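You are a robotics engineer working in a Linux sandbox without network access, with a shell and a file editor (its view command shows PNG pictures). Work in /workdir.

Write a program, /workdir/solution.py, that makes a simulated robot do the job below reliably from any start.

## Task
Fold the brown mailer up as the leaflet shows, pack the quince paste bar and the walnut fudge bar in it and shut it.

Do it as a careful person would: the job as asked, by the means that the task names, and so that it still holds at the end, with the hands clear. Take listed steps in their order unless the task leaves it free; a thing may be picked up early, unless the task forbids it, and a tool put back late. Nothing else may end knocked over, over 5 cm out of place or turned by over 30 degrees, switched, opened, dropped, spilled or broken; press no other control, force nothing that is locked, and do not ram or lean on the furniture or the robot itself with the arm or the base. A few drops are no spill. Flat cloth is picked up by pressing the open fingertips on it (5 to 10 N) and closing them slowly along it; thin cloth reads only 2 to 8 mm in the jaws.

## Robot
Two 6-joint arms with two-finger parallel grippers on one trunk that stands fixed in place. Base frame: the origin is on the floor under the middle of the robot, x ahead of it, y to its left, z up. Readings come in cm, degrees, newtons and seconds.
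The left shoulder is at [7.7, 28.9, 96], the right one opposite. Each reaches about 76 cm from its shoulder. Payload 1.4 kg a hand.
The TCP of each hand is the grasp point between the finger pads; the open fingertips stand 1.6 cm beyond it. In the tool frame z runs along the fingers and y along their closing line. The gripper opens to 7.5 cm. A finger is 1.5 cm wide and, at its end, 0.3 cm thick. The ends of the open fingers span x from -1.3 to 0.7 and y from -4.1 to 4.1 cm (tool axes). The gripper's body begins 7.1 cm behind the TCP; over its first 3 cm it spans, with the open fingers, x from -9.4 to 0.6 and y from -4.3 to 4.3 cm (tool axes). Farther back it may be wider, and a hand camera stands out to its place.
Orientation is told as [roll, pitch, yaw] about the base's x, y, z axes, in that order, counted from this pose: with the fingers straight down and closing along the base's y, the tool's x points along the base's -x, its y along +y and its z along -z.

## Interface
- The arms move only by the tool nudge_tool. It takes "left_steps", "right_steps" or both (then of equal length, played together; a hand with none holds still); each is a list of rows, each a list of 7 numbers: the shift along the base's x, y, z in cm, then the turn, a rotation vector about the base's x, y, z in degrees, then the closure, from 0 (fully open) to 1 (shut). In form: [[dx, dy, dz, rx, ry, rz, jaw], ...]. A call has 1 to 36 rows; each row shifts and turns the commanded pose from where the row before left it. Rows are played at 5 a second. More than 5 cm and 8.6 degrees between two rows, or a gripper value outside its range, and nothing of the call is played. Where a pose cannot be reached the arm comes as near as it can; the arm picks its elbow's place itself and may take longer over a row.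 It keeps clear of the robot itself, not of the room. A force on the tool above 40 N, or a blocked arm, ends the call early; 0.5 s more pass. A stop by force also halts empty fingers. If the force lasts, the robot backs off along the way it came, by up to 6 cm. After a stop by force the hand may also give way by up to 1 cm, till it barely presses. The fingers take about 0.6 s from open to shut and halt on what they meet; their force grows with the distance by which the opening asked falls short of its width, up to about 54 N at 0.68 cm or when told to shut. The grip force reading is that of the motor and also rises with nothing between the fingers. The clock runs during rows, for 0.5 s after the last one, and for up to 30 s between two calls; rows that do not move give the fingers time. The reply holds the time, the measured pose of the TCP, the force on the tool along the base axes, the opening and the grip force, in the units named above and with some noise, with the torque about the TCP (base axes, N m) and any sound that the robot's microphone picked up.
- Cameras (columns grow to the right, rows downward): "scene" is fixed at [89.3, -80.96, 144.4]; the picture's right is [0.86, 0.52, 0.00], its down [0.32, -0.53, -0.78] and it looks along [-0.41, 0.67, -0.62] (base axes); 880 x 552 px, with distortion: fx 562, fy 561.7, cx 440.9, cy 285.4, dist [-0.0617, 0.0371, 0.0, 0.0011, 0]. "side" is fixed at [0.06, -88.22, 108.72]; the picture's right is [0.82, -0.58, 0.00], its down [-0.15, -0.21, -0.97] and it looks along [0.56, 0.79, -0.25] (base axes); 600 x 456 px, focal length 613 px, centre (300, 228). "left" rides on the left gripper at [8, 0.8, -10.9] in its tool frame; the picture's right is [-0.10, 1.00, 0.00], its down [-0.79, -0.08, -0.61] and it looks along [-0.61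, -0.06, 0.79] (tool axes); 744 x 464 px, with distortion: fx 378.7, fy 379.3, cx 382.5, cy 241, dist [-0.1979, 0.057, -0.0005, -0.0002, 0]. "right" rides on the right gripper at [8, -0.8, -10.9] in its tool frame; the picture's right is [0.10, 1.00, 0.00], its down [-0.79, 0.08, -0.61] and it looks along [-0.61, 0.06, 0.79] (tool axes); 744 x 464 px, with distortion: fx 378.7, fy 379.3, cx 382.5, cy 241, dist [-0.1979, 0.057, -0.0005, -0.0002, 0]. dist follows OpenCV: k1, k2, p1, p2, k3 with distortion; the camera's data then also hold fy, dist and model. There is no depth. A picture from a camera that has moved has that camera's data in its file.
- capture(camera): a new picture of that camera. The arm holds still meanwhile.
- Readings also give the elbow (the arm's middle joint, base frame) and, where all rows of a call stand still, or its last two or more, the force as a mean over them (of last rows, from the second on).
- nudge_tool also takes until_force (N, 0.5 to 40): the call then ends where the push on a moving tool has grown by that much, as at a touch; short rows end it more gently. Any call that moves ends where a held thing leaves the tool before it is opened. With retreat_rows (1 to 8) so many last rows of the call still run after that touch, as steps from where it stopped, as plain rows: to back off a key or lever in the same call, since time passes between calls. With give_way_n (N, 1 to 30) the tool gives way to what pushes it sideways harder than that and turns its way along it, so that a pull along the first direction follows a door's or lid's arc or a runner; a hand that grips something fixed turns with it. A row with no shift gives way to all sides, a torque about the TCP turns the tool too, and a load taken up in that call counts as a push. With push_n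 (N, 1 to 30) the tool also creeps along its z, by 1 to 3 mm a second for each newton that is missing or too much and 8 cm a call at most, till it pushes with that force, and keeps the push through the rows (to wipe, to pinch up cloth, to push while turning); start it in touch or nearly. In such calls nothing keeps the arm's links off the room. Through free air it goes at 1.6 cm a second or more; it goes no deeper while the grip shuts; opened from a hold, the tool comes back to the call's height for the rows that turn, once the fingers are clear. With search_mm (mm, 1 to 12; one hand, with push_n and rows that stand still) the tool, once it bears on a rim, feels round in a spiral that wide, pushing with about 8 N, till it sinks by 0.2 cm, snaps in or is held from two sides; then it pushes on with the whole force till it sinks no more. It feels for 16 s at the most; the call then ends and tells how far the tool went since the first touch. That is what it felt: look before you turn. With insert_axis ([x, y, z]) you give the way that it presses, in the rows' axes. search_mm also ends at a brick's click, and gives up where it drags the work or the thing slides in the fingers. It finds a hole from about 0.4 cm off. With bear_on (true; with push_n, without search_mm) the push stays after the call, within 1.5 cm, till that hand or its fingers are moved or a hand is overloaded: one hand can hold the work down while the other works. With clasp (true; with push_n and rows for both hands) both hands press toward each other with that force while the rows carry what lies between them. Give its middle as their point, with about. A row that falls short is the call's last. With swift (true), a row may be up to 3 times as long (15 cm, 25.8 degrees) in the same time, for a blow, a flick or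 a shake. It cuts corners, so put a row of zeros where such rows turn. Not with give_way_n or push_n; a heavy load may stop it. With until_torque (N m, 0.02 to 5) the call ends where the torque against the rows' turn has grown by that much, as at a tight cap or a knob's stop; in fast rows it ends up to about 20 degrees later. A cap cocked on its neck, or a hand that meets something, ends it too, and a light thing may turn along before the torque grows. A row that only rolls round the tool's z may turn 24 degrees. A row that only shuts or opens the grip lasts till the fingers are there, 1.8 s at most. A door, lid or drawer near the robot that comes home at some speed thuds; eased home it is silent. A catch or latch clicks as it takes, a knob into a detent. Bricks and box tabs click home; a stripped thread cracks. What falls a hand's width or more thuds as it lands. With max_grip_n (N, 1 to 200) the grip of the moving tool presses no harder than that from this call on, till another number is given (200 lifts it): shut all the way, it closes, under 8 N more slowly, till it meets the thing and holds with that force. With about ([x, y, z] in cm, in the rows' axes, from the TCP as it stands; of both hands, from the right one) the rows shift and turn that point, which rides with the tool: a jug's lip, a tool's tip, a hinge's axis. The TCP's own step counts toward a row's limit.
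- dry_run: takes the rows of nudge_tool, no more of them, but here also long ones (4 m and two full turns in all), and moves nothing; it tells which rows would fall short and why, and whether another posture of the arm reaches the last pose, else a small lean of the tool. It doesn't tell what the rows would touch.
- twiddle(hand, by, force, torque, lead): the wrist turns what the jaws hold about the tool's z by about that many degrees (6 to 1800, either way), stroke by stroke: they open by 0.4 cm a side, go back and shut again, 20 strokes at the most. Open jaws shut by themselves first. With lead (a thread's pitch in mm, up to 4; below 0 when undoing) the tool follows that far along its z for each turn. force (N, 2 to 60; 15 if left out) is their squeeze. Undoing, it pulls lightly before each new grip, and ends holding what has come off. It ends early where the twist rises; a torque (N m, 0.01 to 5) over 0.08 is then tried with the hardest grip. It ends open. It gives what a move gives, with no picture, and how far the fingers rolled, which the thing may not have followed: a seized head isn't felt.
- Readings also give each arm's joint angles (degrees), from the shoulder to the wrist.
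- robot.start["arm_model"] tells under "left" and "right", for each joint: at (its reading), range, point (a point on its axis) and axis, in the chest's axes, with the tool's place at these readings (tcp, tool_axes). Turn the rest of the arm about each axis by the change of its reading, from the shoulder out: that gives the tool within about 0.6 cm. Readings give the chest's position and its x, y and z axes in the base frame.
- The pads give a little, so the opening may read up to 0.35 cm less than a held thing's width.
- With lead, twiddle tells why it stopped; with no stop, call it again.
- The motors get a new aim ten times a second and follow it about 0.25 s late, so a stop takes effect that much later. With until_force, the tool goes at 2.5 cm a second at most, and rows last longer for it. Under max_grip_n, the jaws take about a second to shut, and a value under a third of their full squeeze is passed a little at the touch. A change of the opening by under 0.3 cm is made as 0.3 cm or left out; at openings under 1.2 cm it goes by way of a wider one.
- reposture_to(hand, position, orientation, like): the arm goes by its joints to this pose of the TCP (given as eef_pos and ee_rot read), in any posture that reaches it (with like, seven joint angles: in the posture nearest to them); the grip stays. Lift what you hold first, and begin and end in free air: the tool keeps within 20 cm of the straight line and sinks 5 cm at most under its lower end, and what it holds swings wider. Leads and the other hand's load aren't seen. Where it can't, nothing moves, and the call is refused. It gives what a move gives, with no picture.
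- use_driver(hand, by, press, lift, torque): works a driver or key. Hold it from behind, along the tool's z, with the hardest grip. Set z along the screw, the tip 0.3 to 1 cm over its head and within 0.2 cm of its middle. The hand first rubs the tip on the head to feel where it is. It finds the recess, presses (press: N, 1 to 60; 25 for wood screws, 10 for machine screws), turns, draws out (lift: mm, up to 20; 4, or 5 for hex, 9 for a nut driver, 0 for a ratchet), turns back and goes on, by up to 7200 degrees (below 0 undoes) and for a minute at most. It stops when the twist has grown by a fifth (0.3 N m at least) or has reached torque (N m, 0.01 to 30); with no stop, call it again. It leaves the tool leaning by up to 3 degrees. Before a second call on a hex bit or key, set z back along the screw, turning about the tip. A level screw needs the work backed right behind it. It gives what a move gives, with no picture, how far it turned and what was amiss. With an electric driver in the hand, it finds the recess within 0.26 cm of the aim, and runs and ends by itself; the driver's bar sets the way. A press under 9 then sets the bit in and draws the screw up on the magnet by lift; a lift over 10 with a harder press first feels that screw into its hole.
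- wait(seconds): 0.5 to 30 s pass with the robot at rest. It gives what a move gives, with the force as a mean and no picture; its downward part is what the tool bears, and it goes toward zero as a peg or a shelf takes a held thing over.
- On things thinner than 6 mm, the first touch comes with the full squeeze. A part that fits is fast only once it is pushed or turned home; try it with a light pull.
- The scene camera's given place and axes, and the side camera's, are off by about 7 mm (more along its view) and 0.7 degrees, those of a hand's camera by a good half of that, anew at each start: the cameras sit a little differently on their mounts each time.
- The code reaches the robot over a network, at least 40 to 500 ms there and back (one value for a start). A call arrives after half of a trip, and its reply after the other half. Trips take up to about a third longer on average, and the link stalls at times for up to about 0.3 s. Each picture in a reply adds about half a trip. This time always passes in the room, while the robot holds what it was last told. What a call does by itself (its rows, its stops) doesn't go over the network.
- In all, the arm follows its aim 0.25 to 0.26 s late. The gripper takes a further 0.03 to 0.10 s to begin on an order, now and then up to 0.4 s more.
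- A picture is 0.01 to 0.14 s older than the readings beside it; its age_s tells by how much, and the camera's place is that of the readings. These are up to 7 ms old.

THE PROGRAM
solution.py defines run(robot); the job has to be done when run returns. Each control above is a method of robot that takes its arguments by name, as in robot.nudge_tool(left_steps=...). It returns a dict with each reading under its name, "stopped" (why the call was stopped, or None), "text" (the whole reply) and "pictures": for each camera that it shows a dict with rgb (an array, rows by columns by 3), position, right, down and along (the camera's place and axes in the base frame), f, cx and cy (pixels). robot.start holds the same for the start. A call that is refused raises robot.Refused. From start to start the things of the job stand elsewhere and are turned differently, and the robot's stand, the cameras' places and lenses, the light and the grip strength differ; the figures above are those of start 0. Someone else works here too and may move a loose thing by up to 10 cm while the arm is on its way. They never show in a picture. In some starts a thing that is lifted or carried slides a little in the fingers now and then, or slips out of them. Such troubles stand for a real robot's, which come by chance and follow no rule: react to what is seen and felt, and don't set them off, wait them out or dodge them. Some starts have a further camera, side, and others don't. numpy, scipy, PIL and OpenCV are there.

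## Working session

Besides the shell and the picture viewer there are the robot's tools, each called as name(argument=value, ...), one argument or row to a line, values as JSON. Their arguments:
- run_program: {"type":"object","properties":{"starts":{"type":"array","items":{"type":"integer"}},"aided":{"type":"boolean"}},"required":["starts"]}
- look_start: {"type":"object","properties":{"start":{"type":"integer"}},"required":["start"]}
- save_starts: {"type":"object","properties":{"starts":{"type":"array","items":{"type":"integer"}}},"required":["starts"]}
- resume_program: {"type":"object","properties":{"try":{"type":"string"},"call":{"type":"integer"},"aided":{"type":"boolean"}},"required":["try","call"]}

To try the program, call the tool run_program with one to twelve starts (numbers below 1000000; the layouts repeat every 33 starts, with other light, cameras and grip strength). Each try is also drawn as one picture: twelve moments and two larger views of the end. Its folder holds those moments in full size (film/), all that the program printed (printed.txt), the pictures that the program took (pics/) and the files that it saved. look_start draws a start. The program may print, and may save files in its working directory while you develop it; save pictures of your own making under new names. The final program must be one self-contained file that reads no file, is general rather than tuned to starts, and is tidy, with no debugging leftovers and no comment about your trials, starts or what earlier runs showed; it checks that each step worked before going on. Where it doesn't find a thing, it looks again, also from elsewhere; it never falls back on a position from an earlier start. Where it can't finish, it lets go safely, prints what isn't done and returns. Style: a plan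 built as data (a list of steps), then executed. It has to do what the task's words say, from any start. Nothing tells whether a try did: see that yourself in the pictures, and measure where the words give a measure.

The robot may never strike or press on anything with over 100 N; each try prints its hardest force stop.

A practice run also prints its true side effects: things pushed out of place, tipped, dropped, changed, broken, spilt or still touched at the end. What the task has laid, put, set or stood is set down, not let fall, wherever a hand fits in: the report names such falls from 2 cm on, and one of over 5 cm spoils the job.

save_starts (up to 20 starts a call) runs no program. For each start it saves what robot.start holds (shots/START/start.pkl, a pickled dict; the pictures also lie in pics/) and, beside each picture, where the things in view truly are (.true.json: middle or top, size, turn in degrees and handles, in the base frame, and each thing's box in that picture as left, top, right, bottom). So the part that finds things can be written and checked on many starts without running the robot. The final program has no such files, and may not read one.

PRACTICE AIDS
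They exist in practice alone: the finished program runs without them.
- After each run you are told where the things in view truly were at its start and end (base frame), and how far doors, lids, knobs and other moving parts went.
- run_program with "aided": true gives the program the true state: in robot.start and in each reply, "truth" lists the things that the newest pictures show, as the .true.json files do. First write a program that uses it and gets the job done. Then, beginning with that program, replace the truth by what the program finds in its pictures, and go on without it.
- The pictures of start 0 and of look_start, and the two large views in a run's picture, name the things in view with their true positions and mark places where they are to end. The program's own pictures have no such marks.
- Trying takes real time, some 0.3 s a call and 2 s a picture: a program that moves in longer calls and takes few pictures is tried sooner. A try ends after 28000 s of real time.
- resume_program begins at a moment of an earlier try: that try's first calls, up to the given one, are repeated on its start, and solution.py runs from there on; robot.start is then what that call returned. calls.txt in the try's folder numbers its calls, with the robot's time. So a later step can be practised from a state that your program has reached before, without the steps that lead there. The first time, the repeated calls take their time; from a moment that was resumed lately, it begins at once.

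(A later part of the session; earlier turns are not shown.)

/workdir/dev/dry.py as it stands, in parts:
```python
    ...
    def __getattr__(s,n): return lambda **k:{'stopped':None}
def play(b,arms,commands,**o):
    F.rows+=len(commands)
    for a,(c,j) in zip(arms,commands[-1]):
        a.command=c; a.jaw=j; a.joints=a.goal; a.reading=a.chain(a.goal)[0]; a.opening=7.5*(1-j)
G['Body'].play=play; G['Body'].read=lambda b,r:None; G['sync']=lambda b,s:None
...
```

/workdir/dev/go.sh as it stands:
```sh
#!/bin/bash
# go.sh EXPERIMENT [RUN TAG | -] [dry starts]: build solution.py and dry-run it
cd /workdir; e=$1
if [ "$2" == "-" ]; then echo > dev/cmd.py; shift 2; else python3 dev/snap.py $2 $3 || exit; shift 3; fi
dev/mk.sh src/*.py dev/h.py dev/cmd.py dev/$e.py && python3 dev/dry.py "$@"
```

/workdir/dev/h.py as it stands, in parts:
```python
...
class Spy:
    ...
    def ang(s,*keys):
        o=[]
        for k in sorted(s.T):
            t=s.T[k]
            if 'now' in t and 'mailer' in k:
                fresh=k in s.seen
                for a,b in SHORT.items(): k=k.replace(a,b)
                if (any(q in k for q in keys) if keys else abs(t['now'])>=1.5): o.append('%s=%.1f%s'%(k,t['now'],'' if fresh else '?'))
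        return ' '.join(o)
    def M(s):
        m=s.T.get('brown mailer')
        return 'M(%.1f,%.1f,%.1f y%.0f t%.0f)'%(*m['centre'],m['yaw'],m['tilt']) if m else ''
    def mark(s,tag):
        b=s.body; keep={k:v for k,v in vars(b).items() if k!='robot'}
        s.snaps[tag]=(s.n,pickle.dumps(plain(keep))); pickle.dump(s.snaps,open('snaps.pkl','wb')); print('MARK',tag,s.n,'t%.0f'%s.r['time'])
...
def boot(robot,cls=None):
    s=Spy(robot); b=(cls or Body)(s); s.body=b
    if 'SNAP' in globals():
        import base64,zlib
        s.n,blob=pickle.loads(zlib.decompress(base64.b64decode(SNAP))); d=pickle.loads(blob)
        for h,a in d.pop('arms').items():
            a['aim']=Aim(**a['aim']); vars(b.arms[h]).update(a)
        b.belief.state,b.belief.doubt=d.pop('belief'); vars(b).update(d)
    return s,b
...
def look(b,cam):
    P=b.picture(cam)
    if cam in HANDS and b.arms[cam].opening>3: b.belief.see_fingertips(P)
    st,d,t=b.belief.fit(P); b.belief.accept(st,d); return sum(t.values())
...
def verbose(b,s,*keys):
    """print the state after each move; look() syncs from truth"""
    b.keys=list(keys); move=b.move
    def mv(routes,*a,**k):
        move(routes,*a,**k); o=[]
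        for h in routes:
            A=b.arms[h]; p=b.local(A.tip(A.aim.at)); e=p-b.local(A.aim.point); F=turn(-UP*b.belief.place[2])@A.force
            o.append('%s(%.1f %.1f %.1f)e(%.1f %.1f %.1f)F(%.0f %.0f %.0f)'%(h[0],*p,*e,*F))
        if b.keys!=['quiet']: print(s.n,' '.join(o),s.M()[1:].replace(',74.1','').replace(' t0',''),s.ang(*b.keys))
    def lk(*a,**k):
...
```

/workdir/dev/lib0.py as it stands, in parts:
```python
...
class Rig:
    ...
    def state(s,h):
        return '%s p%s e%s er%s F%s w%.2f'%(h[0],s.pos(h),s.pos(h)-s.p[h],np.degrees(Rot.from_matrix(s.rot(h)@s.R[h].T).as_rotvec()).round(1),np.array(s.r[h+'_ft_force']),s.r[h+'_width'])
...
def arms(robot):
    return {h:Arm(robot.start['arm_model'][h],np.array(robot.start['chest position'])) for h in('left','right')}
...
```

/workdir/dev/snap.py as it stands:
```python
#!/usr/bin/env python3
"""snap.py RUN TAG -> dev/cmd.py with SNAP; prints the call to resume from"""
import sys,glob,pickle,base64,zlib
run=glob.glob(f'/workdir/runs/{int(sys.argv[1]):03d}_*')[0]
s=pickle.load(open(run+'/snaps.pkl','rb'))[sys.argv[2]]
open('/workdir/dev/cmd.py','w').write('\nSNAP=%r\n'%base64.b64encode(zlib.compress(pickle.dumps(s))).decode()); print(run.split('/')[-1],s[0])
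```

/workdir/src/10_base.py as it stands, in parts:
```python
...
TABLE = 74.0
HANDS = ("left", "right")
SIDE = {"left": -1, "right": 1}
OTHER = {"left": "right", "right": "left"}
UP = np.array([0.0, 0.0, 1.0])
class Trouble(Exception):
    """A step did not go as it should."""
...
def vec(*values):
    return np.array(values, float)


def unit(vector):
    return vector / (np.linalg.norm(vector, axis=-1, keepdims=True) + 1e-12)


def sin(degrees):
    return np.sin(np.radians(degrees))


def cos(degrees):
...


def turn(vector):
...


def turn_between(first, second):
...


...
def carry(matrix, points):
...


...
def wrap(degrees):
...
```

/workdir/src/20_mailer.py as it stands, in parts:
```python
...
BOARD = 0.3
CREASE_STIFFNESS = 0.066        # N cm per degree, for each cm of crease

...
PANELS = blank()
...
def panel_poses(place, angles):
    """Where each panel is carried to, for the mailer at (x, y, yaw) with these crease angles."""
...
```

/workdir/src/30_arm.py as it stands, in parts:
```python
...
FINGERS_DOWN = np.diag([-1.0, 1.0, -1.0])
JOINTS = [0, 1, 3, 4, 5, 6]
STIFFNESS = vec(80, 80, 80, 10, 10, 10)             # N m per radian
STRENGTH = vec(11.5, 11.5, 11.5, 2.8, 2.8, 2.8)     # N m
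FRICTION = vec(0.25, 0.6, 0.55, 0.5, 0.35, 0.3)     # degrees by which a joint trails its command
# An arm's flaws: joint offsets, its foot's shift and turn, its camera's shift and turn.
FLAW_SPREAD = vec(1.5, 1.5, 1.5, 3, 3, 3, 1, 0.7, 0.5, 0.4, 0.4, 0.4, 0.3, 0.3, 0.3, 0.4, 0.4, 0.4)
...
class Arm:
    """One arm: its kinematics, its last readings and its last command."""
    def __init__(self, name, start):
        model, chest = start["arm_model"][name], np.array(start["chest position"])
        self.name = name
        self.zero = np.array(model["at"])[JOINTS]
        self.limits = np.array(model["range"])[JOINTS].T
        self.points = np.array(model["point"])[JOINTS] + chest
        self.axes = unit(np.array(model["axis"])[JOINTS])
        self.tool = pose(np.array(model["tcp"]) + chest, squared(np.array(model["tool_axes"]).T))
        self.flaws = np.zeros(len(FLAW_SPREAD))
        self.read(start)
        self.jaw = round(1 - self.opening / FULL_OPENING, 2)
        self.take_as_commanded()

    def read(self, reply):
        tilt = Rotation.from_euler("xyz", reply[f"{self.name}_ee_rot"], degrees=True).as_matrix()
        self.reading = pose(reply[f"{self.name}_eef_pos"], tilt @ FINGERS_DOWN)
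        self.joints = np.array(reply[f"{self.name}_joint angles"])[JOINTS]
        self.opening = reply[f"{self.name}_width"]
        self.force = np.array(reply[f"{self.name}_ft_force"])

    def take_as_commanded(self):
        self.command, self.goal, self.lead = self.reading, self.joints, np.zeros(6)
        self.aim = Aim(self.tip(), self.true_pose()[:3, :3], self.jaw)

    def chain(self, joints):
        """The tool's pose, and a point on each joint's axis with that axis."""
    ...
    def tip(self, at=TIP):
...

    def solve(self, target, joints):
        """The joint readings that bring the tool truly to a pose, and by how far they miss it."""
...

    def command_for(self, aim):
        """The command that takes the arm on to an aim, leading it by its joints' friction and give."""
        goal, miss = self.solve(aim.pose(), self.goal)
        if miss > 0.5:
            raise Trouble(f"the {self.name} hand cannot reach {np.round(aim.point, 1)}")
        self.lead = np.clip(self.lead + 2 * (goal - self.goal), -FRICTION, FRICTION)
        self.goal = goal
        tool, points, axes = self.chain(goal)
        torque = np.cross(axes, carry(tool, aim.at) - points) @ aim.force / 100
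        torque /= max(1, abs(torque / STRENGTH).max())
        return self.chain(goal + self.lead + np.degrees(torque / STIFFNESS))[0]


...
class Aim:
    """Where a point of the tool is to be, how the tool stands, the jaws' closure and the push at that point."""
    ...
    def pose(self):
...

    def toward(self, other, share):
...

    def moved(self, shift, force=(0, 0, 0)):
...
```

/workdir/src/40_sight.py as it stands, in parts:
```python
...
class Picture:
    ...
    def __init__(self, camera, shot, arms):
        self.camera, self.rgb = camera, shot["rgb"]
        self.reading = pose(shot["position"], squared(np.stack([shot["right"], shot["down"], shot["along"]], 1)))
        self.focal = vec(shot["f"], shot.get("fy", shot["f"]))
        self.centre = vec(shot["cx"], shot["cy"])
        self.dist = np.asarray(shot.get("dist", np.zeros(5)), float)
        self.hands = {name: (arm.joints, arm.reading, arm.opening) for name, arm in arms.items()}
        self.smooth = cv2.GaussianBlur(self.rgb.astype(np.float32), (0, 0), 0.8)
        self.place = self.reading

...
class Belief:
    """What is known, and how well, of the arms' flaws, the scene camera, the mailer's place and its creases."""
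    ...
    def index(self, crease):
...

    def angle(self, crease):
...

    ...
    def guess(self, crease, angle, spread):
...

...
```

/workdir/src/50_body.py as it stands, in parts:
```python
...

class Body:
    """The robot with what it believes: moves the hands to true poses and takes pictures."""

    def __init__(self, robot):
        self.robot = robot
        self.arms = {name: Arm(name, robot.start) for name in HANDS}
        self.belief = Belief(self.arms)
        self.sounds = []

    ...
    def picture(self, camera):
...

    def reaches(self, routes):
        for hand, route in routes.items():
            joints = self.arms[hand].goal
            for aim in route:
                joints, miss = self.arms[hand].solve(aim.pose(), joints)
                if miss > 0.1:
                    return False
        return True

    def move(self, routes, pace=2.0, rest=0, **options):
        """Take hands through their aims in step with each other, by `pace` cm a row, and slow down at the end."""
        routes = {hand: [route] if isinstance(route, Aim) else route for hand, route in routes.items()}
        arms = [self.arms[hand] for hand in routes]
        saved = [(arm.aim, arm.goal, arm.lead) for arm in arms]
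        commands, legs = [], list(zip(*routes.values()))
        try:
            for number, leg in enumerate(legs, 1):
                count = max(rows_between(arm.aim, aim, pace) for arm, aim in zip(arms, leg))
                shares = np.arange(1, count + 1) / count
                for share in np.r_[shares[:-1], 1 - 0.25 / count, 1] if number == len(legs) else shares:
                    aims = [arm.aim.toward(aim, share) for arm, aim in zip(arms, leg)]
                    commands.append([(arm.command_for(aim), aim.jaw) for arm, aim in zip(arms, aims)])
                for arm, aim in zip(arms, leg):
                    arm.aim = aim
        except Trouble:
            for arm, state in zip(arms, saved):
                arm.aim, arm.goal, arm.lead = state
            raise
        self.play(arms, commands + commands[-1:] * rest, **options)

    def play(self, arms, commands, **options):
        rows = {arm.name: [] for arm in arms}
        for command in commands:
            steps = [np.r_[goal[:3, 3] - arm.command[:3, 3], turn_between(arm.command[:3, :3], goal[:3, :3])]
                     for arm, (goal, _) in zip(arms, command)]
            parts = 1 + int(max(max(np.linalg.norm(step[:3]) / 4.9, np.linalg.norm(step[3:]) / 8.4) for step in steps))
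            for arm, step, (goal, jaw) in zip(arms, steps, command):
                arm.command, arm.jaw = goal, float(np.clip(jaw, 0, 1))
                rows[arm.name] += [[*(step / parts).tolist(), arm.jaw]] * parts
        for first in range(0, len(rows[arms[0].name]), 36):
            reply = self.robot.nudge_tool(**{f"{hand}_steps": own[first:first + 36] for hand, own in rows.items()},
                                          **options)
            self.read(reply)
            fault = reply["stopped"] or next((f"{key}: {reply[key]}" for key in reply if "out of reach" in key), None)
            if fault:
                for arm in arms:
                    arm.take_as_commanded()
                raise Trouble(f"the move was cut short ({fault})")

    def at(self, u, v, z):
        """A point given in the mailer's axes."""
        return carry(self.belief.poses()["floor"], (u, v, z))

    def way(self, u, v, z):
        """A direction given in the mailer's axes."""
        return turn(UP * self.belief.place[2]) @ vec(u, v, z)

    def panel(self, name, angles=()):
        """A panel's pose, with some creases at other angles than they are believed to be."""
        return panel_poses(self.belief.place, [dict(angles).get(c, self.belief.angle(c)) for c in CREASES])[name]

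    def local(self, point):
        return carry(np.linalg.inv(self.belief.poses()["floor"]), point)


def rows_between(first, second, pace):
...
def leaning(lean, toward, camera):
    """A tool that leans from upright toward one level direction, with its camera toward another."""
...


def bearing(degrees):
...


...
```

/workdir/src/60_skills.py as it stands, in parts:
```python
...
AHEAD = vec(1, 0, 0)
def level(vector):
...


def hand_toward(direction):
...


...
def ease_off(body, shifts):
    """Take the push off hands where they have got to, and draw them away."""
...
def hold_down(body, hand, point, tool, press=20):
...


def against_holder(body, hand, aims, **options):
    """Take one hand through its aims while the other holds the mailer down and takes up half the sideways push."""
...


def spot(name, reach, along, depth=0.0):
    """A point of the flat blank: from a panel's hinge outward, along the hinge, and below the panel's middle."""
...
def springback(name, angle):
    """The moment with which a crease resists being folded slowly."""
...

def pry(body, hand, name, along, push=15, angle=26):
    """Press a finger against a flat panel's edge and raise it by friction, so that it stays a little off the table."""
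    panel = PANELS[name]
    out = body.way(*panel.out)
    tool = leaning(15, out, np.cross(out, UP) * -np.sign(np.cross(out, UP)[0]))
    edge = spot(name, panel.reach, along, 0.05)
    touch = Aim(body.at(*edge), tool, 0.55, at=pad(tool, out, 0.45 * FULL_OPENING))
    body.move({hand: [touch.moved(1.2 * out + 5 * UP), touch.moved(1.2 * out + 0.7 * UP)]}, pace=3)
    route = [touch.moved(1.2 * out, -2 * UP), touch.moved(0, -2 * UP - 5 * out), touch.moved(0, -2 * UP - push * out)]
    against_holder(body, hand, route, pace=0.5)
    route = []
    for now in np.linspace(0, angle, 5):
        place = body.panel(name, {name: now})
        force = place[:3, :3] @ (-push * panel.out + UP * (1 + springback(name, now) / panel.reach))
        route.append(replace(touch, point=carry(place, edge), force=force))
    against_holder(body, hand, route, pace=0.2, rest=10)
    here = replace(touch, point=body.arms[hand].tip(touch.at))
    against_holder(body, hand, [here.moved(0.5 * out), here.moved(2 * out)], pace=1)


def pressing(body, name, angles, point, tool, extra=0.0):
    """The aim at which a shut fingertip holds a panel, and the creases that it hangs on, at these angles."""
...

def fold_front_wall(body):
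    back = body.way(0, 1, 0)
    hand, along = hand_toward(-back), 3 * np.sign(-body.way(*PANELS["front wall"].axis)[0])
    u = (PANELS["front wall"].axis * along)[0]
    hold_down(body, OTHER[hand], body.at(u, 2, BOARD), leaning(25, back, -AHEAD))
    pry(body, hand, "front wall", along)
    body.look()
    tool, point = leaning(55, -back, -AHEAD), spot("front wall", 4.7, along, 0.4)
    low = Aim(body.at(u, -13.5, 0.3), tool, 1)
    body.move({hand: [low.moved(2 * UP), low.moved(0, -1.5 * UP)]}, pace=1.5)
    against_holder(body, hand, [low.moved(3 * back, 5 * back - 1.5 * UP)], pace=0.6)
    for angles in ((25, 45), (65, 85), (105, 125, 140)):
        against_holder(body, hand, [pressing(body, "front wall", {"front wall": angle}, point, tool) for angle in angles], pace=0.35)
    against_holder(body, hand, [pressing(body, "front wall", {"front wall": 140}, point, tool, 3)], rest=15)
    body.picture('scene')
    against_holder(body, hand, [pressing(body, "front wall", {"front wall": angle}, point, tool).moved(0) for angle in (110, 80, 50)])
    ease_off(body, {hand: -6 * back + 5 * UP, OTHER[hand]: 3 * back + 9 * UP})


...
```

```bash
cd /workdir
python3 - <<'E'
p='src/30_arm.py'; t=open(p).read()
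t=t.replace('''FRICTION = vec(''','''FLEX = 0.07                                         # the links' share in a joint's give, which its reading misses
FRICTION = vec(''')
t=t.replace('''        self.flaws = np.zeros(len(FLAW_SPREAD))
        self.read(start)''','''        self.flaws, self.asked = np.zeros(len(FLAW_SPREAD)), np.array(start[f"{name}_joint angles"])[JOINTS]
        self.read(start)''')
t=t.replace('''        self.reading = pose(reply[f"{self.name}_eef_pos"], tilt @ FINGERS_DOWN)
        self.joints = np.array(reply[f"{self.name}_joint angles"])[JOINTS]
''','''        joints = np.array(reply[f"{self.name}_joint angles"])[JOINTS]
        self.joints = joints - FLEX * (self.asked - joints)
        self.flex = self.chain(self.joints)[0] @ np.linalg.inv(self.chain(joints)[0])
        self.reading = self.flex @ pose(reply[f"{self.name}_eef_pos"], tilt @ FINGERS_DOWN)
''')
t=t.replace('''        self.command, self.goal, self.lead = self.reading, self.joints, np.zeros(6)
''','''        self.command, self.goal, self.asked, self.lead = self.reading, self.joints, self.joints, np.zeros(6)
''')
t=t.replace('''        """The command that takes the arm on to an aim, leading it by its joints' friction and give."""''','''        """The joint angles to ask for, to take the arm on to an aim: they lead it by its friction and give."""''')
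t=t.replace('''        return self.chain(goal + self.lead + np.degrees(torque / STIFFNESS))[0]''','''        return goal + self.lead + (1 + FLEX) * np.degrees(torque / STIFFNESS)''')
open(p,'w').write(t)
p='src/40_sight.py'; t=open(p).read()
t=t.replace('''        self.focal = vec(''','''        if camera in arms:
            self.reading = arms[camera].flex @ self.reading
        self.focal = vec(''')
open(p,'w').write(t)
p='src/50_body.py'; t=open(p).read()
a=t.index('    def play('); z=t.index('    def at(')
t=t[:a]+'''    def play(self, arms, commands, **options):
        """Send the hands' commands as rows, in as few calls as they fit in."""
        rows = {arm.name: [] for arm in arms}
        for command in commands:
            goals = [arm.chain(joints)[0] for arm, (joints, _) in zip(arms, command)]
            steps = [np.r_[goal[:3, 3] - arm.command[:3, 3], turn_between(arm.command[:3, :3], goal[:3, :3])]
                     for arm, goal in zip(arms, goals)]
            parts = 1 + int(max(max(np.linalg.norm(step[:3]) / 4.9, np.linalg.norm(step[3:]) / 8.4) for step in steps))
            for arm, step, goal, (joints, jaw) in zip(arms, steps, goals, command):
                arm.command, arm.asked, arm.jaw = goal, joints, float(np.clip(jaw, 0, 1))
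                rows[arm.name] += [[*(step / parts).tolist(), arm.jaw]] * parts
        for first in range(0, len(rows[arms[0].name]), 36):
            reply = self.robot.nudge_tool(**{f"{hand}_steps": own[first:first + 36] for hand, own in rows.items()},
                                          **options)
            fault = reply["stopped"] or next((f"{key}: {reply[key]}" for key in reply if "out of reach" in key), None)
            if fault:
                for arm in arms:
                    arm.asked = np.array(reply[f"{arm.name}_joint angles"])[JOINTS]
            self.read(reply)
            if fault:
                for arm in arms:
                    arm.take_as_commanded()
                raise Trouble(f"the move was cut short ({fault})")

    def home_in(self, hands, rounds=2, rest=4):
        """Shift the aims of hands that push by what they still miss along the push."""
        wanted = {hand: self.arms[hand].aim for hand in hands}
        for _ in range(rounds):
            aims = {}
            for hand, aim in wanted.items():
                arm, way = self.arms[hand], unit(aim.force)
                aims[hand] = arm.aim.moved(way * np.clip((aim.point - arm.tip(aim.at)) @ way, -1, 1), aim.force)
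            self.move(aims, rest=rest)

'''+t[z:]
open(p,'w').write(t)
p='dev/dry.py'; t=open(p).read()
t=t.replace("a.command=c;","a.command=a.chain(c)[0]; a.asked=c;")
open(p,'w').write(t)
p='dev/h.py'; t=open(p).read()
t=t.replace("a['aim']=Aim(**a['aim']); vars(b.arms[h]).update(a)","a['aim']=Aim(**a['aim']); vars(b.arms[h]).update(a)\n            if 'asked' not in a: b.arms[h].asked=a['goal']")
t=t.replace("'%s=%.1f%s'%(k,t['now'],'' if fresh else '?')","'%s=%.0f%s'%(k,t['now'],'' if fresh else '?')")
t=t.replace('''    def mv(routes,*a,**k):
        move(routes,*a,**k); o=[]
''','''    last={}
    def changed():
        o=[]
        for w in s.ang(' ' if False else '').split():
            k,v=w.rstrip('?').split('='); v=float(v)
            if abs(v-last.get(k,0))>=1.5: o.append('%s=%.0f'%(k,v)); last[k]=v
        m=s.T['brown mailer']; p=np.r_[m['centre'],m['yaw']/5,m['tilt']/5]
        if abs(p-last.get('M',0)).max()>.25: o.append(s.M()); last['M']=p
        return ' '.join(o)
    def mv(routes,*a,**k):
        move(routes,*a,**k); o=[]
''')
t=t.replace('''            o.append('%s(%.1f %.1f %.1f)e(%.1f %.1f %.1f)F(%.0f %.0f %.0f)'%(h[0],*p,*e,*F))
        if b.keys!=['quiet']: print(s.n,' '.join(o),s.M()[1:].replace(',74.1','').replace(' t0',''),s.ang(*b.keys))''','''            if np.linalg.norm(e)>1.2 or (A.aim.force.any() and A.aim.force[2]>-19) or np.linalg.norm(F)>6 and not A.aim.force.any():
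                o.append('%s(%.1f %.1f %.1f)e(%.1f %.1f %.1f)F(%.0f %.0f %.0f)'%(h[0],*p,*e,*F))
        c=changed()
        if b.keys!=['quiet'] and (o or c): print(s.n,' '.join(o),c)''')
open(p,'w').write(t)
p='src/60_skills.py'; t=open(p).read()
t=t.replace('push=15, angle=26','push=15, angle=34').replace("against_holder(body, hand, route, pace=0.2, rest=10)","against_holder(body, hand, route, pace=0.2, rest=10)")
t=t[:t.index('def fold_front_wall')]+'''def near_side(body):
    """The sign of u on the robot's side, when the mailer lies crosswise."""
    return -np.sign(body.way(1, 0, 0)[0])


def wall_aims(body, name, angles, **options):
    """The aims at which a fingertip holds the front or the back wall at these angles."""
    panel = PANELS[name]
    point = spot(name, 4.6, 3 * near_side(body) * panel.axis[0], 0.4)
    tool = leaning(55, body.way(*panel.out), -AHEAD)
    return [pressing(body, name, {name: angle}, point, tool, **options) for angle in angles]


def slip_under(body, hand, name, u):
    """Slide a shut fingertip along the table under the raised edge of a panel."""
    panel = PANELS[name]
    out = body.way(*panel.out)
    low = Aim(body.at(u, 0, 0.3) + out * (panel.hinge + panel.reach), leaning(55, out, -AHEAD), 1)
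    body.move({hand: [low.moved(2 * out + 2 * UP), low.moved(1.5 * out, -1.5 * UP)]}, pace=1.5)
    against_holder(body, hand, [low.moved(-1.7 * out, -5 * out - 1.5 * UP)], pace=0.6)


def raise_front_wall(body):
    back, u = body.way(0, 1, 0), 3 * near_side(body)
    hand = hand_toward(-back)
    hold_down(body, OTHER[hand], body.at(u, 2, BOARD), leaning(25, back, -AHEAD))
    pry(body, hand, "front wall", -u)
    body.look()
    slip_under(body, hand, "front wall", u)
    against_holder(body, hand, wall_aims(body, "front wall", (25, 45, 70, 95)), pace=0.35, rest=8)
    against_holder(body, hand, [aim.moved(0) for aim in wall_aims(body, "front wall", (60, 35))])
    ease_off(body, {hand: -6 * back + 5 * UP, OTHER[hand]: 3 * back + 9 * UP})
    body.belief.guess("front wall", 55, 10)


def raise_back_wall(body):
    back, u = body.way(0, 1, 0), 3 * near_side(body)
    hand, tool = hand_toward(back), leaning(32, -back, -AHEAD)
    body.move({hand: Aim(body.at(0, 30, 8), leaning(15, back, -AHEAD), 0.55)}, pace=3)
    body.move({OTHER[hand]: [Aim(body.at(0, -8, 11), tool, 1), Aim(body.at(0, 10, 9), tool, 1)]}, pace=3)
    hold_down(body, OTHER[hand], body.at(u, 17.5, BOARD), tool)
    pry(body, hand, "tuck flap", u)
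    ease_off(body, {OTHER[hand]: 8 * UP})
    body.look()
    hold_down(body, OTHER[hand], body.at(u, -1.5, BOARD), tool)
    slip_under(body, hand, "tuck flap", u)
    tool = leaning(55, back, -AHEAD)
    for path in (((24, 7), (20, 12), (16, 14.5)), ((16.5, 9),), ((13, 4.5), (11, 3))):
        against_holder(body, hand, [Aim(body.at(u, v, z), tool, 1, UP - back) for v, z in path], pace=1)
    against_holder(body, hand, wall_aims(body, "back wall", (45, 70, 95)), pace=0.35, rest=8)
    body.picture('scene')
    against_holder(body, hand, [aim.moved(0) for aim in wall_aims(body, "back wall", (60, 35))])
    ease_off(body, {hand: 5 * back + 1 * UP, OTHER[hand]: -3 * back + 9 * UP})
    body.belief.guess("back wall", 55, 10)


def squeeze_walls(body, angle=143):
    """Fold the front and the back wall toward each other, so far that they spring back to upright."""
    walls = {hand_toward(body.way(*PANELS[name].out)): name for name in ("front wall", "back wall")}
    outs = {hand: body.way(*PANELS[name].out) for hand, name in walls.items()}
    firsts = {hand: wall_aims(body, name, [body.belief.angle(name)])[0] for hand, name in walls.items()}
    body.move({hand: [aim.moved(6 * outs[hand] + 6 * UP), aim.moved(4 * outs[hand]), aim.moved(outs[hand])]
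               for hand, aim in firsts.items()}, pace=2)
    for angles in ((75, 90), (105, 120), (132, angle)):
        body.move({hand: wall_aims(body, name, angles) for hand, name in walls.items()}, pace=0.35)
    body.home_in(HANDS, rounds=3)
    body.picture('scene')
    body.move({hand: [aim.moved(0, aim.force * share) for aim, share in zip(wall_aims(body, name, (120, 95, 70)), (0.6, 0.1, 0))]
               for hand, name in walls.items()}, pace=1)
    body.move({hand: body.arms[hand].aim.moved(6 * outs[hand] + 2 * UP) for hand in HANDS})
    for name in walls.values():
        body.belief.guess(name, 84, 6)


def turn_by_front_wall(body, hand, goal):
    """Pinch the standing front wall and turn the mailer as far toward a place as the wrist allows."""
    place, wall = body.belief.place.copy(), body.panel("front wall")
    gap = np.r_[goal[:2] - place[:2], wrap(goal[2] - place[2])]
    grip, floor = carry(wall, spot("front wall", 2.6, 0)), body.panel("floor")
    upright = wall[:3, :3] @ PANELS["front wall"].out

    def stroke(side, share):
        across = side * wall[:3, 0]
        start = pose(grip, np.stack([across, np.cross(-upright, across), -upright], 1))
        places = [panel_poses(place + gap * part, [])["floor"] @ np.linalg.inv(floor) @ start
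                  for part in np.linspace(0, share, 7)]
        return [Aim(there[:3, 3], there[:3, :3], 1) for there in places]

    side, share = next((side, share) for share in np.linspace(1, 0, 11) for side in (1, -1)
                       if body.reaches({hand: stroke(side, share)}, margin=8))
    route = stroke(side, share)
    start = replace(route[0], jaw=0.55)
    body.move({hand: replace(body.arms[hand].aim, point=level(body.arms[hand].aim.point) + UP * (TABLE + 12))})
    body.move({hand: [start.moved(9 * upright), start]}, pace=2)
    body.move({hand: route[0]}, rest=4, max_grip_n=15)
    body.move({hand: route[1:]}, pace=1)
    end = replace(route[-1], jaw=0.6)
    body.move({hand: [end, end]}, rest=2)
    body.move({hand: end.moved(9 * UP)})
    body.belief.state[Belief.PLACE] += gap * share


def in_box(hand, out=15, back=28, roll=0):
    """A tool that leans to its own side and toward the robot, its camera turned from the robot toward that side."""
    up = unit(vec(-np.tan(np.radians(back)), -SIDE[hand] * np.tan(np.radians(out)), 1))
    return leaning(np.degrees(np.arccos(up[2])), level(up), bearing(180 + SIDE[hand] * roll))


def fold_ear(body, hand, wall, angle=146):
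    """Sweep an ear inward past square. The fingertip sinks as it goes, which keeps the ear's wall from opening."""
    name, end = f"{hand} {wall} ear", 1 if wall == "back" else -1
    tool = in_box(hand, 30, 20 if wall == "back" else 5, -72)

    def aim(now, height):
        point = vec(SIDE[hand] * 12.7, end * (5.65 + height), -0.25)
        push = pressing(body, name, {name: now}, point, tool)
        return push.moved(0, push.force - UP * np.linalg.norm(push.force) * 0.6 * (now > 80))

    first = aim(body.belief.angle(name) - 25, 3.5).moved(0)
    outside = first.moved(body.way(SIDE[hand] * 6, 0, 0))
    body.move({hand: [outside.moved(8 * UP), outside, first]}, pace=2)
    for path in (((10, 3.5), (45, 3.5)), ((75, 3.2), (100, 2.6)), ((125, 2), (angle, 1.5))):
        against_holder(body, hand, [aim(*step) for step in path], pace=0.4)
    body.home_in([hand], rounds=3)
    body.picture('scene')
    against_holder(body, hand, [aim(115, 1.5).moved(0, -UP), aim(90, 1.5).moved(0), aim(65, 1.5).moved(0)], pace=1)
    body.move({hand: body.arms[hand].aim.moved(body.way(SIDE[hand] * 6, 0, 4))})
    body.belief.guess(name, 85, 10)
'''
open(p,'w').write(t)
p='src/50_body.py'; t=open(p).read()
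t=t.replace('''    def reaches(self, routes):
        for hand, route in routes.items():
            joints = self.arms[hand].goal
            for aim in route:
                joints, miss = self.arms[hand].solve(aim.pose(), joints)
                if miss > 0.1:
''','''    def reaches(self, routes, margin=2):
        for hand, route in routes.items():
            arm = self.arms[hand]
            joints = arm.goal
            for aim in route:
                joints, miss = arm.solve(aim.pose(), joints)
                if miss > 0.1 or abs(joints - arm.limits).min() < margin:
''')
open(p,'w').write(t)
E
cat > dev/e8.py <<'E'

def run(robot):
    s,b=boot(robot); verbose(b,s)
    raise_front_wall(b); s.mark('front')
    raise_back_wall(b); b.look(); s.mark('back')
    squeeze_walls(b); b.look(); s.mark('walls')
    b.move({'left':Aim(vec(34,28,88),in_box('left'),1)})
    turn_by_front_wall(b,'right',vec(41,0,-90)); b.look()
    turn_by_front_wall(b,'right',vec(41,0,-90)); b.look(); s.mark('B')
E
dev/go.sh e8 30 A
```

```text
030_start22 25
22 MARK walls 31 t0
look M(42.1,-17.7,74.1 y6 t0) 
    turn_by_front_wall(b,'right',vec(41,0,-90)); b.look(); s.mark('B')
    ~~~~~~~~~~~~~~~~~~^^^^^^^^^^^^^^^^^^^^^^^^^
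  File "solution.py", line 852, in turn_by_front_wall
    body.move({hand: [start.moved(9 * upright), start]}, pace=2)
    ~~~~~~~~~^^^^^^^^^^^^^^^^^^^^^^^^^^^^^^^^^^^^^^^^^^^^^^^^^^^
  File "solution.py", line 975, in mv
    move(routes,*a,**k); o=[]
    ~~~~^^^^^^^^^^^^^^^
  File "solution.py", line 577, in move
    commands.append([(arm.command_for(aim), aim.jaw) for arm, aim in zip(arms, aims)])
                      ~~~~~~~~~~~~~~~^^^^^
  File "solution.py", line 252, in command_for
    raise Trouble(f"the {self.name} hand cannot reach {np.round(aim.point, 1)}")
sol.Trouble: the right hand cannot reach [35.1 -4.  86. ]
```

```bash
cd /workdir && python3 - <<'E'
p='src/30_arm.py'; t=open(p).read()
t=t.replace('''    def command_for(self, aim):''','''    def posture(self, aim):
        """Like solve, but from the middle of the wrist's range."""
        return self.solve(aim.pose(), np.r_[self.goal[:3], 0, 90, 0])

    def command_for(self, aim):''')
open(p,'w').write(t)
p='src/50_body.py'; t=open(p).read()
t=t.replace('''            joints = arm.goal
            for aim in route:''','''            joints = arm.posture(route[0])[0]
            for aim in route:''')
t=t.replace('''    def move(self, routes''','''    def travel(self, aims, pace=3.0):
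        """Go straight through free air, turning the tools the way round that their wrists allow."""
        routes = {}
        for hand, aim in aims.items():
            arm = self.arms[hand]
            first, last = arm.goal, arm.posture(aim)[0]
            routes[hand] = [replace(arm.aim.toward(aim, share),
                                    axes=arm.chain(first + (last - first) * share + arm.flaws[:6])[0][:3, :3])
                            for share in (1 / 3, 2 / 3)] + [aim]
        self.move(routes, pace)

    def move(self, routes''')
open(p,'w').write(t)
p='src/60_skills.py'; t=open(p).read()
t=t.replace('''    body.move({hand: [start.moved(9 * upright), start]}, pace=2)
''','''    body.travel({hand: start.moved(9 * upright)})
    body.move({hand: start})
''')
open(p,'w').write(t)
E
dev/go.sh e8 30 A
```

```text
030_start22 25
22 dry ok 111 s []
```

resume_program(
  try="030_start22",
  call=25,
  aided=true,
)

```text
start 22: the program ran to its end; ended at 192 s after 62 calls; force stops 0; side effects: none; picture: runs/031_start22/film.png
truly, at the start (base frame, cm): brown mailer middle [42.1, -17.7, 74.1], turned 6.0 degrees; quince paste bar middle [35.1, 20.1, 74.9], turned -131.0 degrees; brown mailer inside top [42.0, -17.3, 74.3], turned 6.0 degrees; walnut fudge bar middle [43.0, -50.0, 74.8], turned -104.0 degrees; brown mailer left lid wing middle [30.0, -1.5, 74.1], turned to 0.0 degrees (shut 90.0, open 0.0); brown mailer tuck flap middle [39.6, 7.6, 74.1], turned to -0.0 degrees (shut 90.0, open 0.0); brown mailer left back ear middle [29.8, -10.3, 74.1], turned to 0.0 degrees (shut 90.0, open 0.0); brown mailer lid middle [40.4, -0.5, 74.1], turned to -0.0 degrees (shut 90.0, open 0.0); brown mailer back wall middle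 [41.2, -9.0, 74.1], turned to -0.0 degrees (shut 90.0, open 0.0); brown mailer left outer wall middle [29.7, -18.9, 74.1], turned to -0.0 degrees (shut 90.0, open 0.0); brown mailer left wall top middle [26.4, -19.2, 74.1], turned to -0.0 degrees (shut 90.0, open 0.0); brown mailer left inner wall middle [23.1, -19.6, 74.1], turned to -0.0 degrees (shut 90.0, open 0.0); brown mailer right lid wing middle [50.8, 0.5, 74.1], turned to 0.0 degrees (shut 90.0, open 0.0); brown mailer right back ear middle [52.7, -8.1, 74.1], turned to 0.0 degrees (shut 90.0, open 0.0); brown mailer left front ear middle [31.5, -27.3, 74.1], turned to -0.0 degrees (shut 90.0, open 0.0); brown mailer front wall middle [42.9, -26.3, 74.1], turned to 0.0 degrees (shut 90.0, open 0.0)
truly, at the end (base frame, cm): brown mailer middle [40.7, -0.3, 74.2], turned -90.0 degrees; quince paste bar middle [42.3, 28.7, 74.9], turned -109.0 degrees; brown mailer inside top [41.1, -0.3, 74.3], turned -90.0 degrees; walnut fudge bar middle [43.0, -50.0, 74.8], turned -104.0 degrees; brown mailer front wall middle [34.3, -0.3, 77.1], turned to 75.7 degrees (shut 90.0, open 0.0); brown mailer lid middle [46.5, -0.3, 85.7], turned to 10.3 degrees (shut 90.0, open 0.0); brown mailer tuck flap middle [45.1, -0.3, 93.7], turned to 15.7 degrees (shut 90.0, open 0.0); brown mailer left front ear middle [34.3, 11.2, 77.0], turned to -0.9 degrees (shut 90.0, open 0.0); brown mailer right front ear middle [34.3, -11.8, 77.0], turned to -0.9 degrees (shut 90.0, open 0.0); brown mailer back wall middle [46.6, -0.3, 77.2], turned to 84.4 degrees (shut 90.0, open 0.0); brown mailer left lid wing middle [46.5, 10.1, 85.8], turned to -0.1 degrees (shut 90.0, open 0.0); brown mailer right lid wing middle [46.5, -10.7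, 85.8], turned to -0.1 degrees (shut 90.0, open 0.0); brown mailer left outer wall middle [40.7, 12.1, 74.2], turned to 0.7 degrees (shut 90.0, open 0.0); brown mailer right outer wall middle [40.7, -12.7, 74.2], turned to -0.0 degrees (shut 90.0, open 0.0); brown mailer left inner wall middle [40.7, 18.8, 74.3], turned to -0.0 degrees (shut 90.0, open 0.0); brown mailer left back ear middle [47.2, 11.1, 77.0], turned to -12.9 degrees (shut 90.0, open 0.0)
truly, parts that move: brown mailer left lid wing turns from 90 (shut) to 0 (open) degrees: 0 at the start, -0.1 to 0.1 on the way, -0.1 at the end; brown mailer tuck flap turns from 90 (shut) to 0 (open) degrees: -0 at the start, -0 to 39 on the way, 15.7 at the end; brown mailer left back ear turns from 90 (shut) to 0 (open) degrees: 0 at the start, -29.4 to 0.1 on the way, -12.9 at the end; brown mailer lid turns from 90 (shut) to 0 (open) degrees: -0 at the start, -6.3 to 47.3 on the way, 10.3 at the end; brown mailer back wall turns from 90 (shut) to 0 (open) degrees: -0 at the start, -0 to 148.7 on the way, 84.4 at the end; brown mailer left outer wall turns from 90 (shut) to 0 (open) degrees: -0 at the start, -0 to 0.8 on the way, 0.7 at the end; brown mailer left wall top turns from 90 (shut) to 0 (open) degrees: -0 at the start, -0 to -0 on the way, -0 at the end; brown mailer left inner wall turns from 90 (shut) to 0 (open) degrees: -0 at the start, -0 to -0 on the way, -0 at the end
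26  M(40.1,-10.3,74.2 y3 t0)
29 r(-3.0 -11.4 0.4)e(0.0 0.3 0.3)F(0 -17 6) 
30 r(-3.0 -10.4 3.7)e(0.0 0.3 0.2)F(0 -15 5) fwall=34
31  fwall=14
look M(40.1,-10.3,74.1 y3 t0) fwall=14
33 r(-2.9 -13.7 0.6)e(0.1 -0.4 0.3)F(-3 -2 6) 
34 r(-3.1 -9.8 0.7)e(-0.1 0.3 0.4)F(3 -5 -0) fwall=17
35 r(-3.9 -3.3 6.1)e(-0.9 2.4 1.3)F(3 -3 -1) fwall=113
36  fwall=60
MARK front 37 t74
43 l(-2.7 28.2 0.1)e(0.3 -0.0 -0.0)F(-2 16 3) 
44 l(-2.7 27.4 3.0)e(0.3 0.1 -0.2)F(-1 15 3) tuck=33
45  tuck=14
look M(40.1,-10.3,74.2 y3 t0) fwall=60 tuck=14
50 l(-2.1 29.3 1.7)e(0.9 -0.4 1.4)F(-0 3 8) 
51 l(-1.7 27.9 1.0)e(1.3 1.4 0.7)F(0 18 9) tuck=11
52 l(-3.0 15.9 14.7)e(0.0 -0.1 0.2)F(0 2 -1) bwall=44 lid=14 tuck=36
53 l(-2.9 16.1 11.7)e(0.1 -0.4 2.7)F(-1 5 6) bwall=18 lid=47 tuck=30
54 l(-2.8 11.4 3.0)e(0.2 0.4 0.0)F(-0 4 2) bwall=26 lid=36
55 l(-2.8 3.4 7.4)e(0.2 -2.2 2.7)F(-1 6 3) bwall=103 fwall=58 lid=30
57  bwall=52
look M(40.1,-10.4,74.1 y3 t0) bwall=52 fwall=58 lid=31 tuck=30
MARK back 59 t130
61 r(-4.0 -3.7 6.3)e(-1.0 2.4 1.6)F(0 -2 -1) l(-3.0 3.6 7.0)e(0.0 -2.5 2.3)F(-0 3 1) bwall=116 fwall=100 lid=32 M(39.9,-9.8,74.7 y2 t6)
62 r(-2.3 -3.1 4.7)e(0.7 0.6 0.3)F(2 -9 2) l(-3.0 1.9 6.2)e(-0.0 -1.8 1.9)F(-1 7 7) bwall=137 Lbear=-3 lid=-4 Rbear=-3 tuck=39 M(39.6,-8.2,74.1 y9 t0)
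63 r(-2.9 -2.3 2.0)e(0.1 -0.0 -1.2)F(1 -6 8) l(-3.0 1.0 5.4)e(-0.0 -1.2 2.1)F(-1 9 16) bwall=144 fwall=135 Lbear=-15 lid=2 Rbear=-15 tuck=8
64 l(-3.0 0.6 5.1)e(0.0 -1.0 2.7)F(-3 13 19) r(-3.0 -2.6 2.1)e(-0.0 0.2 -1.9)F(2 -3 4) bwall=148 fwall=132 Lbear=-26 lid=-3 Rbear=-26 tuck=3
65 l(-2.9 -0.0 5.1)e(0.1 -1.3 3.1)F(-3 11 18) r(-3.1 -3.2 2.2)e(-0.1 -0.0 -2.4)F(1 -2 2) Lbear=-28 lid=-5 Rbear=-28 M(39.8,-9.1,74.1 y9 t0)
66 l(-2.9 -0.2 5.1)e(0.1 -1.4 3.3)F(-2 13 19) r(-3.1 -3.4 2.1)e(-0.1 -0.1 -2.6)F(2 -3 1) 
68  bwall=97 fwall=76 Lbear=-13 lid=10 Rbear=-13 tuck=16 M(39.4,-8.3,74.1 y3 t0)
69  bwall=88
look M(39.4,-8.4,74.1 y3 t0) bwall=88 fwall=76 Lbear=-13 lid=10 Rbear=-13 tuck=16
MARK walls 70 t151
75  M(39.4,-8.6,74.1 y3 t0)
76  bwall=86 M(40.3,-2.0,74.2 y-70 t0)
look M(40.3,-2.0,74.1 y-70 t0) bwall=86 fwall=76 Lbear=-13 lid=10 Rbear=-13? tuck=16
84  M(40.7,-0.3,74.3 y-90 t1)
85  bwall=84
look M(40.7,-0.3,74.2 y-90 t0) bwall=84 fwall=76 Lbear=-13 lid=10 Rbear=-13? tuck=16
MARK B 87 t192
```

```bash
cd /workdir
python3 - <<'E'
p='src/50_body.py'; t=open(p).read()
a=t.index('    def home_in('); z=t.index('    def at(')
t=t[:a]+'''    def trace(self, routes, pace=0.5, rest=0):
        """Push hands from aim to aim, and after each aim make up for what they fell short of it."""
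        leads = {hand: np.zeros(3) for hand in routes}
        for aims in zip(*routes.values()):
            self.move({hand: aim.moved(leads[hand], aim.force) for hand, aim in zip(routes, aims)}, pace, rest)
            for hand, aim in zip(routes, aims):
                miss = aim.point - self.arms[hand].tip(aim.at)
                leads[hand] = np.clip(leads[hand] + 0.8 * miss, -LONGEST_LEAD, LONGEST_LEAD)

'''+t[z:]
t=t.replace('''class Body:''','''LONGEST_LEAD = vec(4, 4, 2.5)


class Body:''')
open(p,'w').write(t)
p='src/20_mailer.py'; t=open(p).read()
t=t.replace('CREASE_STIFFNESS = 0.066','CREASE_STIFFNESS = 0.028')
open(p,'w').write(t)
p='src/60_skills.py'; t=open(p).read()
t=t.replace("UP * (1 + springback(name, now) / panel.reach))","UP * (1 + 2 * springback(name, now) / panel.reach))")
t=t.replace("def slip_under(body, hand, name, u):","def slip_under(body, hand, name, u, depth):")
t=t.replace("against_holder(body, hand, [low.moved(-1.7 * out, -5 * out - 1.5 * UP)], pace=0.6)","body.trace({hand: [low.moved(-share * depth * out, -3 * out) for share in (0.3, 0.7, 1)]})")
t=t.replace('''    slip_under(body, hand, "front wall", u)
    against_holder(body, hand, wall_aims(body, "front wall", (25, 45, 70, 95)), pace=0.35, rest=8)
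    against_holder(body, hand, [aim.moved(0) for aim in wall_aims(body, "front wall", (60, 35))])
''','''    slip_under(body, hand, "front wall", u, 1.8)
    body.trace({hand: wall_aims(body, "front wall", (25, 45, 65, 85, 100, 100))})
    body.move({hand: [aim.moved(0) for aim in wall_aims(body, "front wall", (70, 40))]})
''')
a=t.index('    slip_under(body, hand, "tuck flap", u)'); z=t.index('    ease_off(body, {hand: 5 * back + 1 * UP')
t=t[:a]+'''    slip_under(body, hand, "tuck flap", u, 3)
    tool = leaning(55, back, -AHEAD)

    def around(radius, angle):
        return Aim(body.at(u, 5.65 + radius * cos(angle), radius * sin(angle)), tool, 1)

    body.move({hand: [around(19.7 - angle / 90, angle) for angle in range(10, 101, 15)]}, pace=1.2, rest=8)
    body.move({hand: [around(20, 80), around(24, 55), around(25, 30), around(17, 11)]}, pace=2.5)
    body.trace({hand: [around(9, 19)] + wall_aims(body, "back wall", (40, 55, 70, 85, 100, 100))})
    body.picture('scene')
    body.move({hand: [aim.moved(0) for aim in wall_aims(body, "back wall", (70, 40))]})
'''+t[z:]
t=t.replace('''    for angles in ((75, 90), (105, 120), (132, angle)):
        body.move({hand: wall_aims(body, name, angles) for hand, name in walls.items()}, pace=0.35)
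    body.home_in(HANDS, rounds=3)
''','''    body.trace({hand: wall_aims(body, name, (70, 85, 100, 115, 130, angle, angle, angle, angle))
                for hand, name in walls.items()}, rest=1)
''')
a=t.index("    for path in (((10, 3.5)"); z=t.index("    body.move({hand: body.arms[hand].aim.moved(body.way(SIDE[hand] * 6, 0, 4))})")
t=t[:a]+'''    path = [(10, 3.5), (40, 3.5), (70, 3.2), (95, 2.7), (115, 2.2), (132, 1.8)] + [(angle, 1.5)] * 4
    body.trace({hand: [aim(*step) for step in path]}, rest=1)
    body.picture('scene')
    body.move({hand: [aim(115, 1.5).moved(0, -UP), aim(90, 1.5).moved(0), aim(65, 1.5).moved(0)]}, pace=1)
'''+t[z:]
open(p,'w').write(t)
p='dev/h.py'; t=open(p).read()
t=t.replace('''    def mv(routes,*a,**k):
        move(routes,*a,**k); o=[]
''','''    trace=b.trace; want=[]
    def tr(routes,*a,**k):
        want[:]=[dict(zip(routes,x)) for x in zip(*routes.values())]; trace(routes,*a,**k)
    b.trace=tr
    def mv(routes,*a,**k):
        move(routes,*a,**k); o=[]; W=want.pop(0) if want else None
''').replace("e=p-b.local(A.aim.point); F=turn(-UP*b.belief.place[2])@A.force\n            if np","e=p-b.local((W[h] if W else A.aim).point); F=turn(-UP*b.belief.place[2])@A.force\n            if np")
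open(p,'w').write(t)
E
cat > dev/e8.py <<'E'

def shove(b,hand,a,z):
    R=in_box(hand,15,15); b.travel({hand:Aim(vec(*a,82),R,1)}); b.move({hand:[Aim(vec(*a,74.9),R,1),Aim(vec(*z,74.9),R,1),Aim(vec(*z,82),R,1)]},pace=1.5)
def run(robot):
    s,b=boot(robot); verbose(b,s)
    q=s.T['quince paste bar']['centre']; shove(b,'left',(q[0],15),(q[0],40)); b.look(); s.mark('A')
    raise_front_wall(b); s.mark('front')
    raise_back_wall(b); b.look(); s.mark('back')
    squeeze_walls(b); b.look(); s.mark('walls')
    b.move({'left':Aim(vec(34,28,88),in_box('left'),1)})
    turn_by_front_wall(b,'right',vec(41,0,-90)); b.look()
    turn_by_front_wall(b,'right',vec(41,0,-90)); b.look(); s.mark('B')
E
dev/go.sh e8 30 A
```

```text
030_start22 25
22 dry ok 128 s []
```

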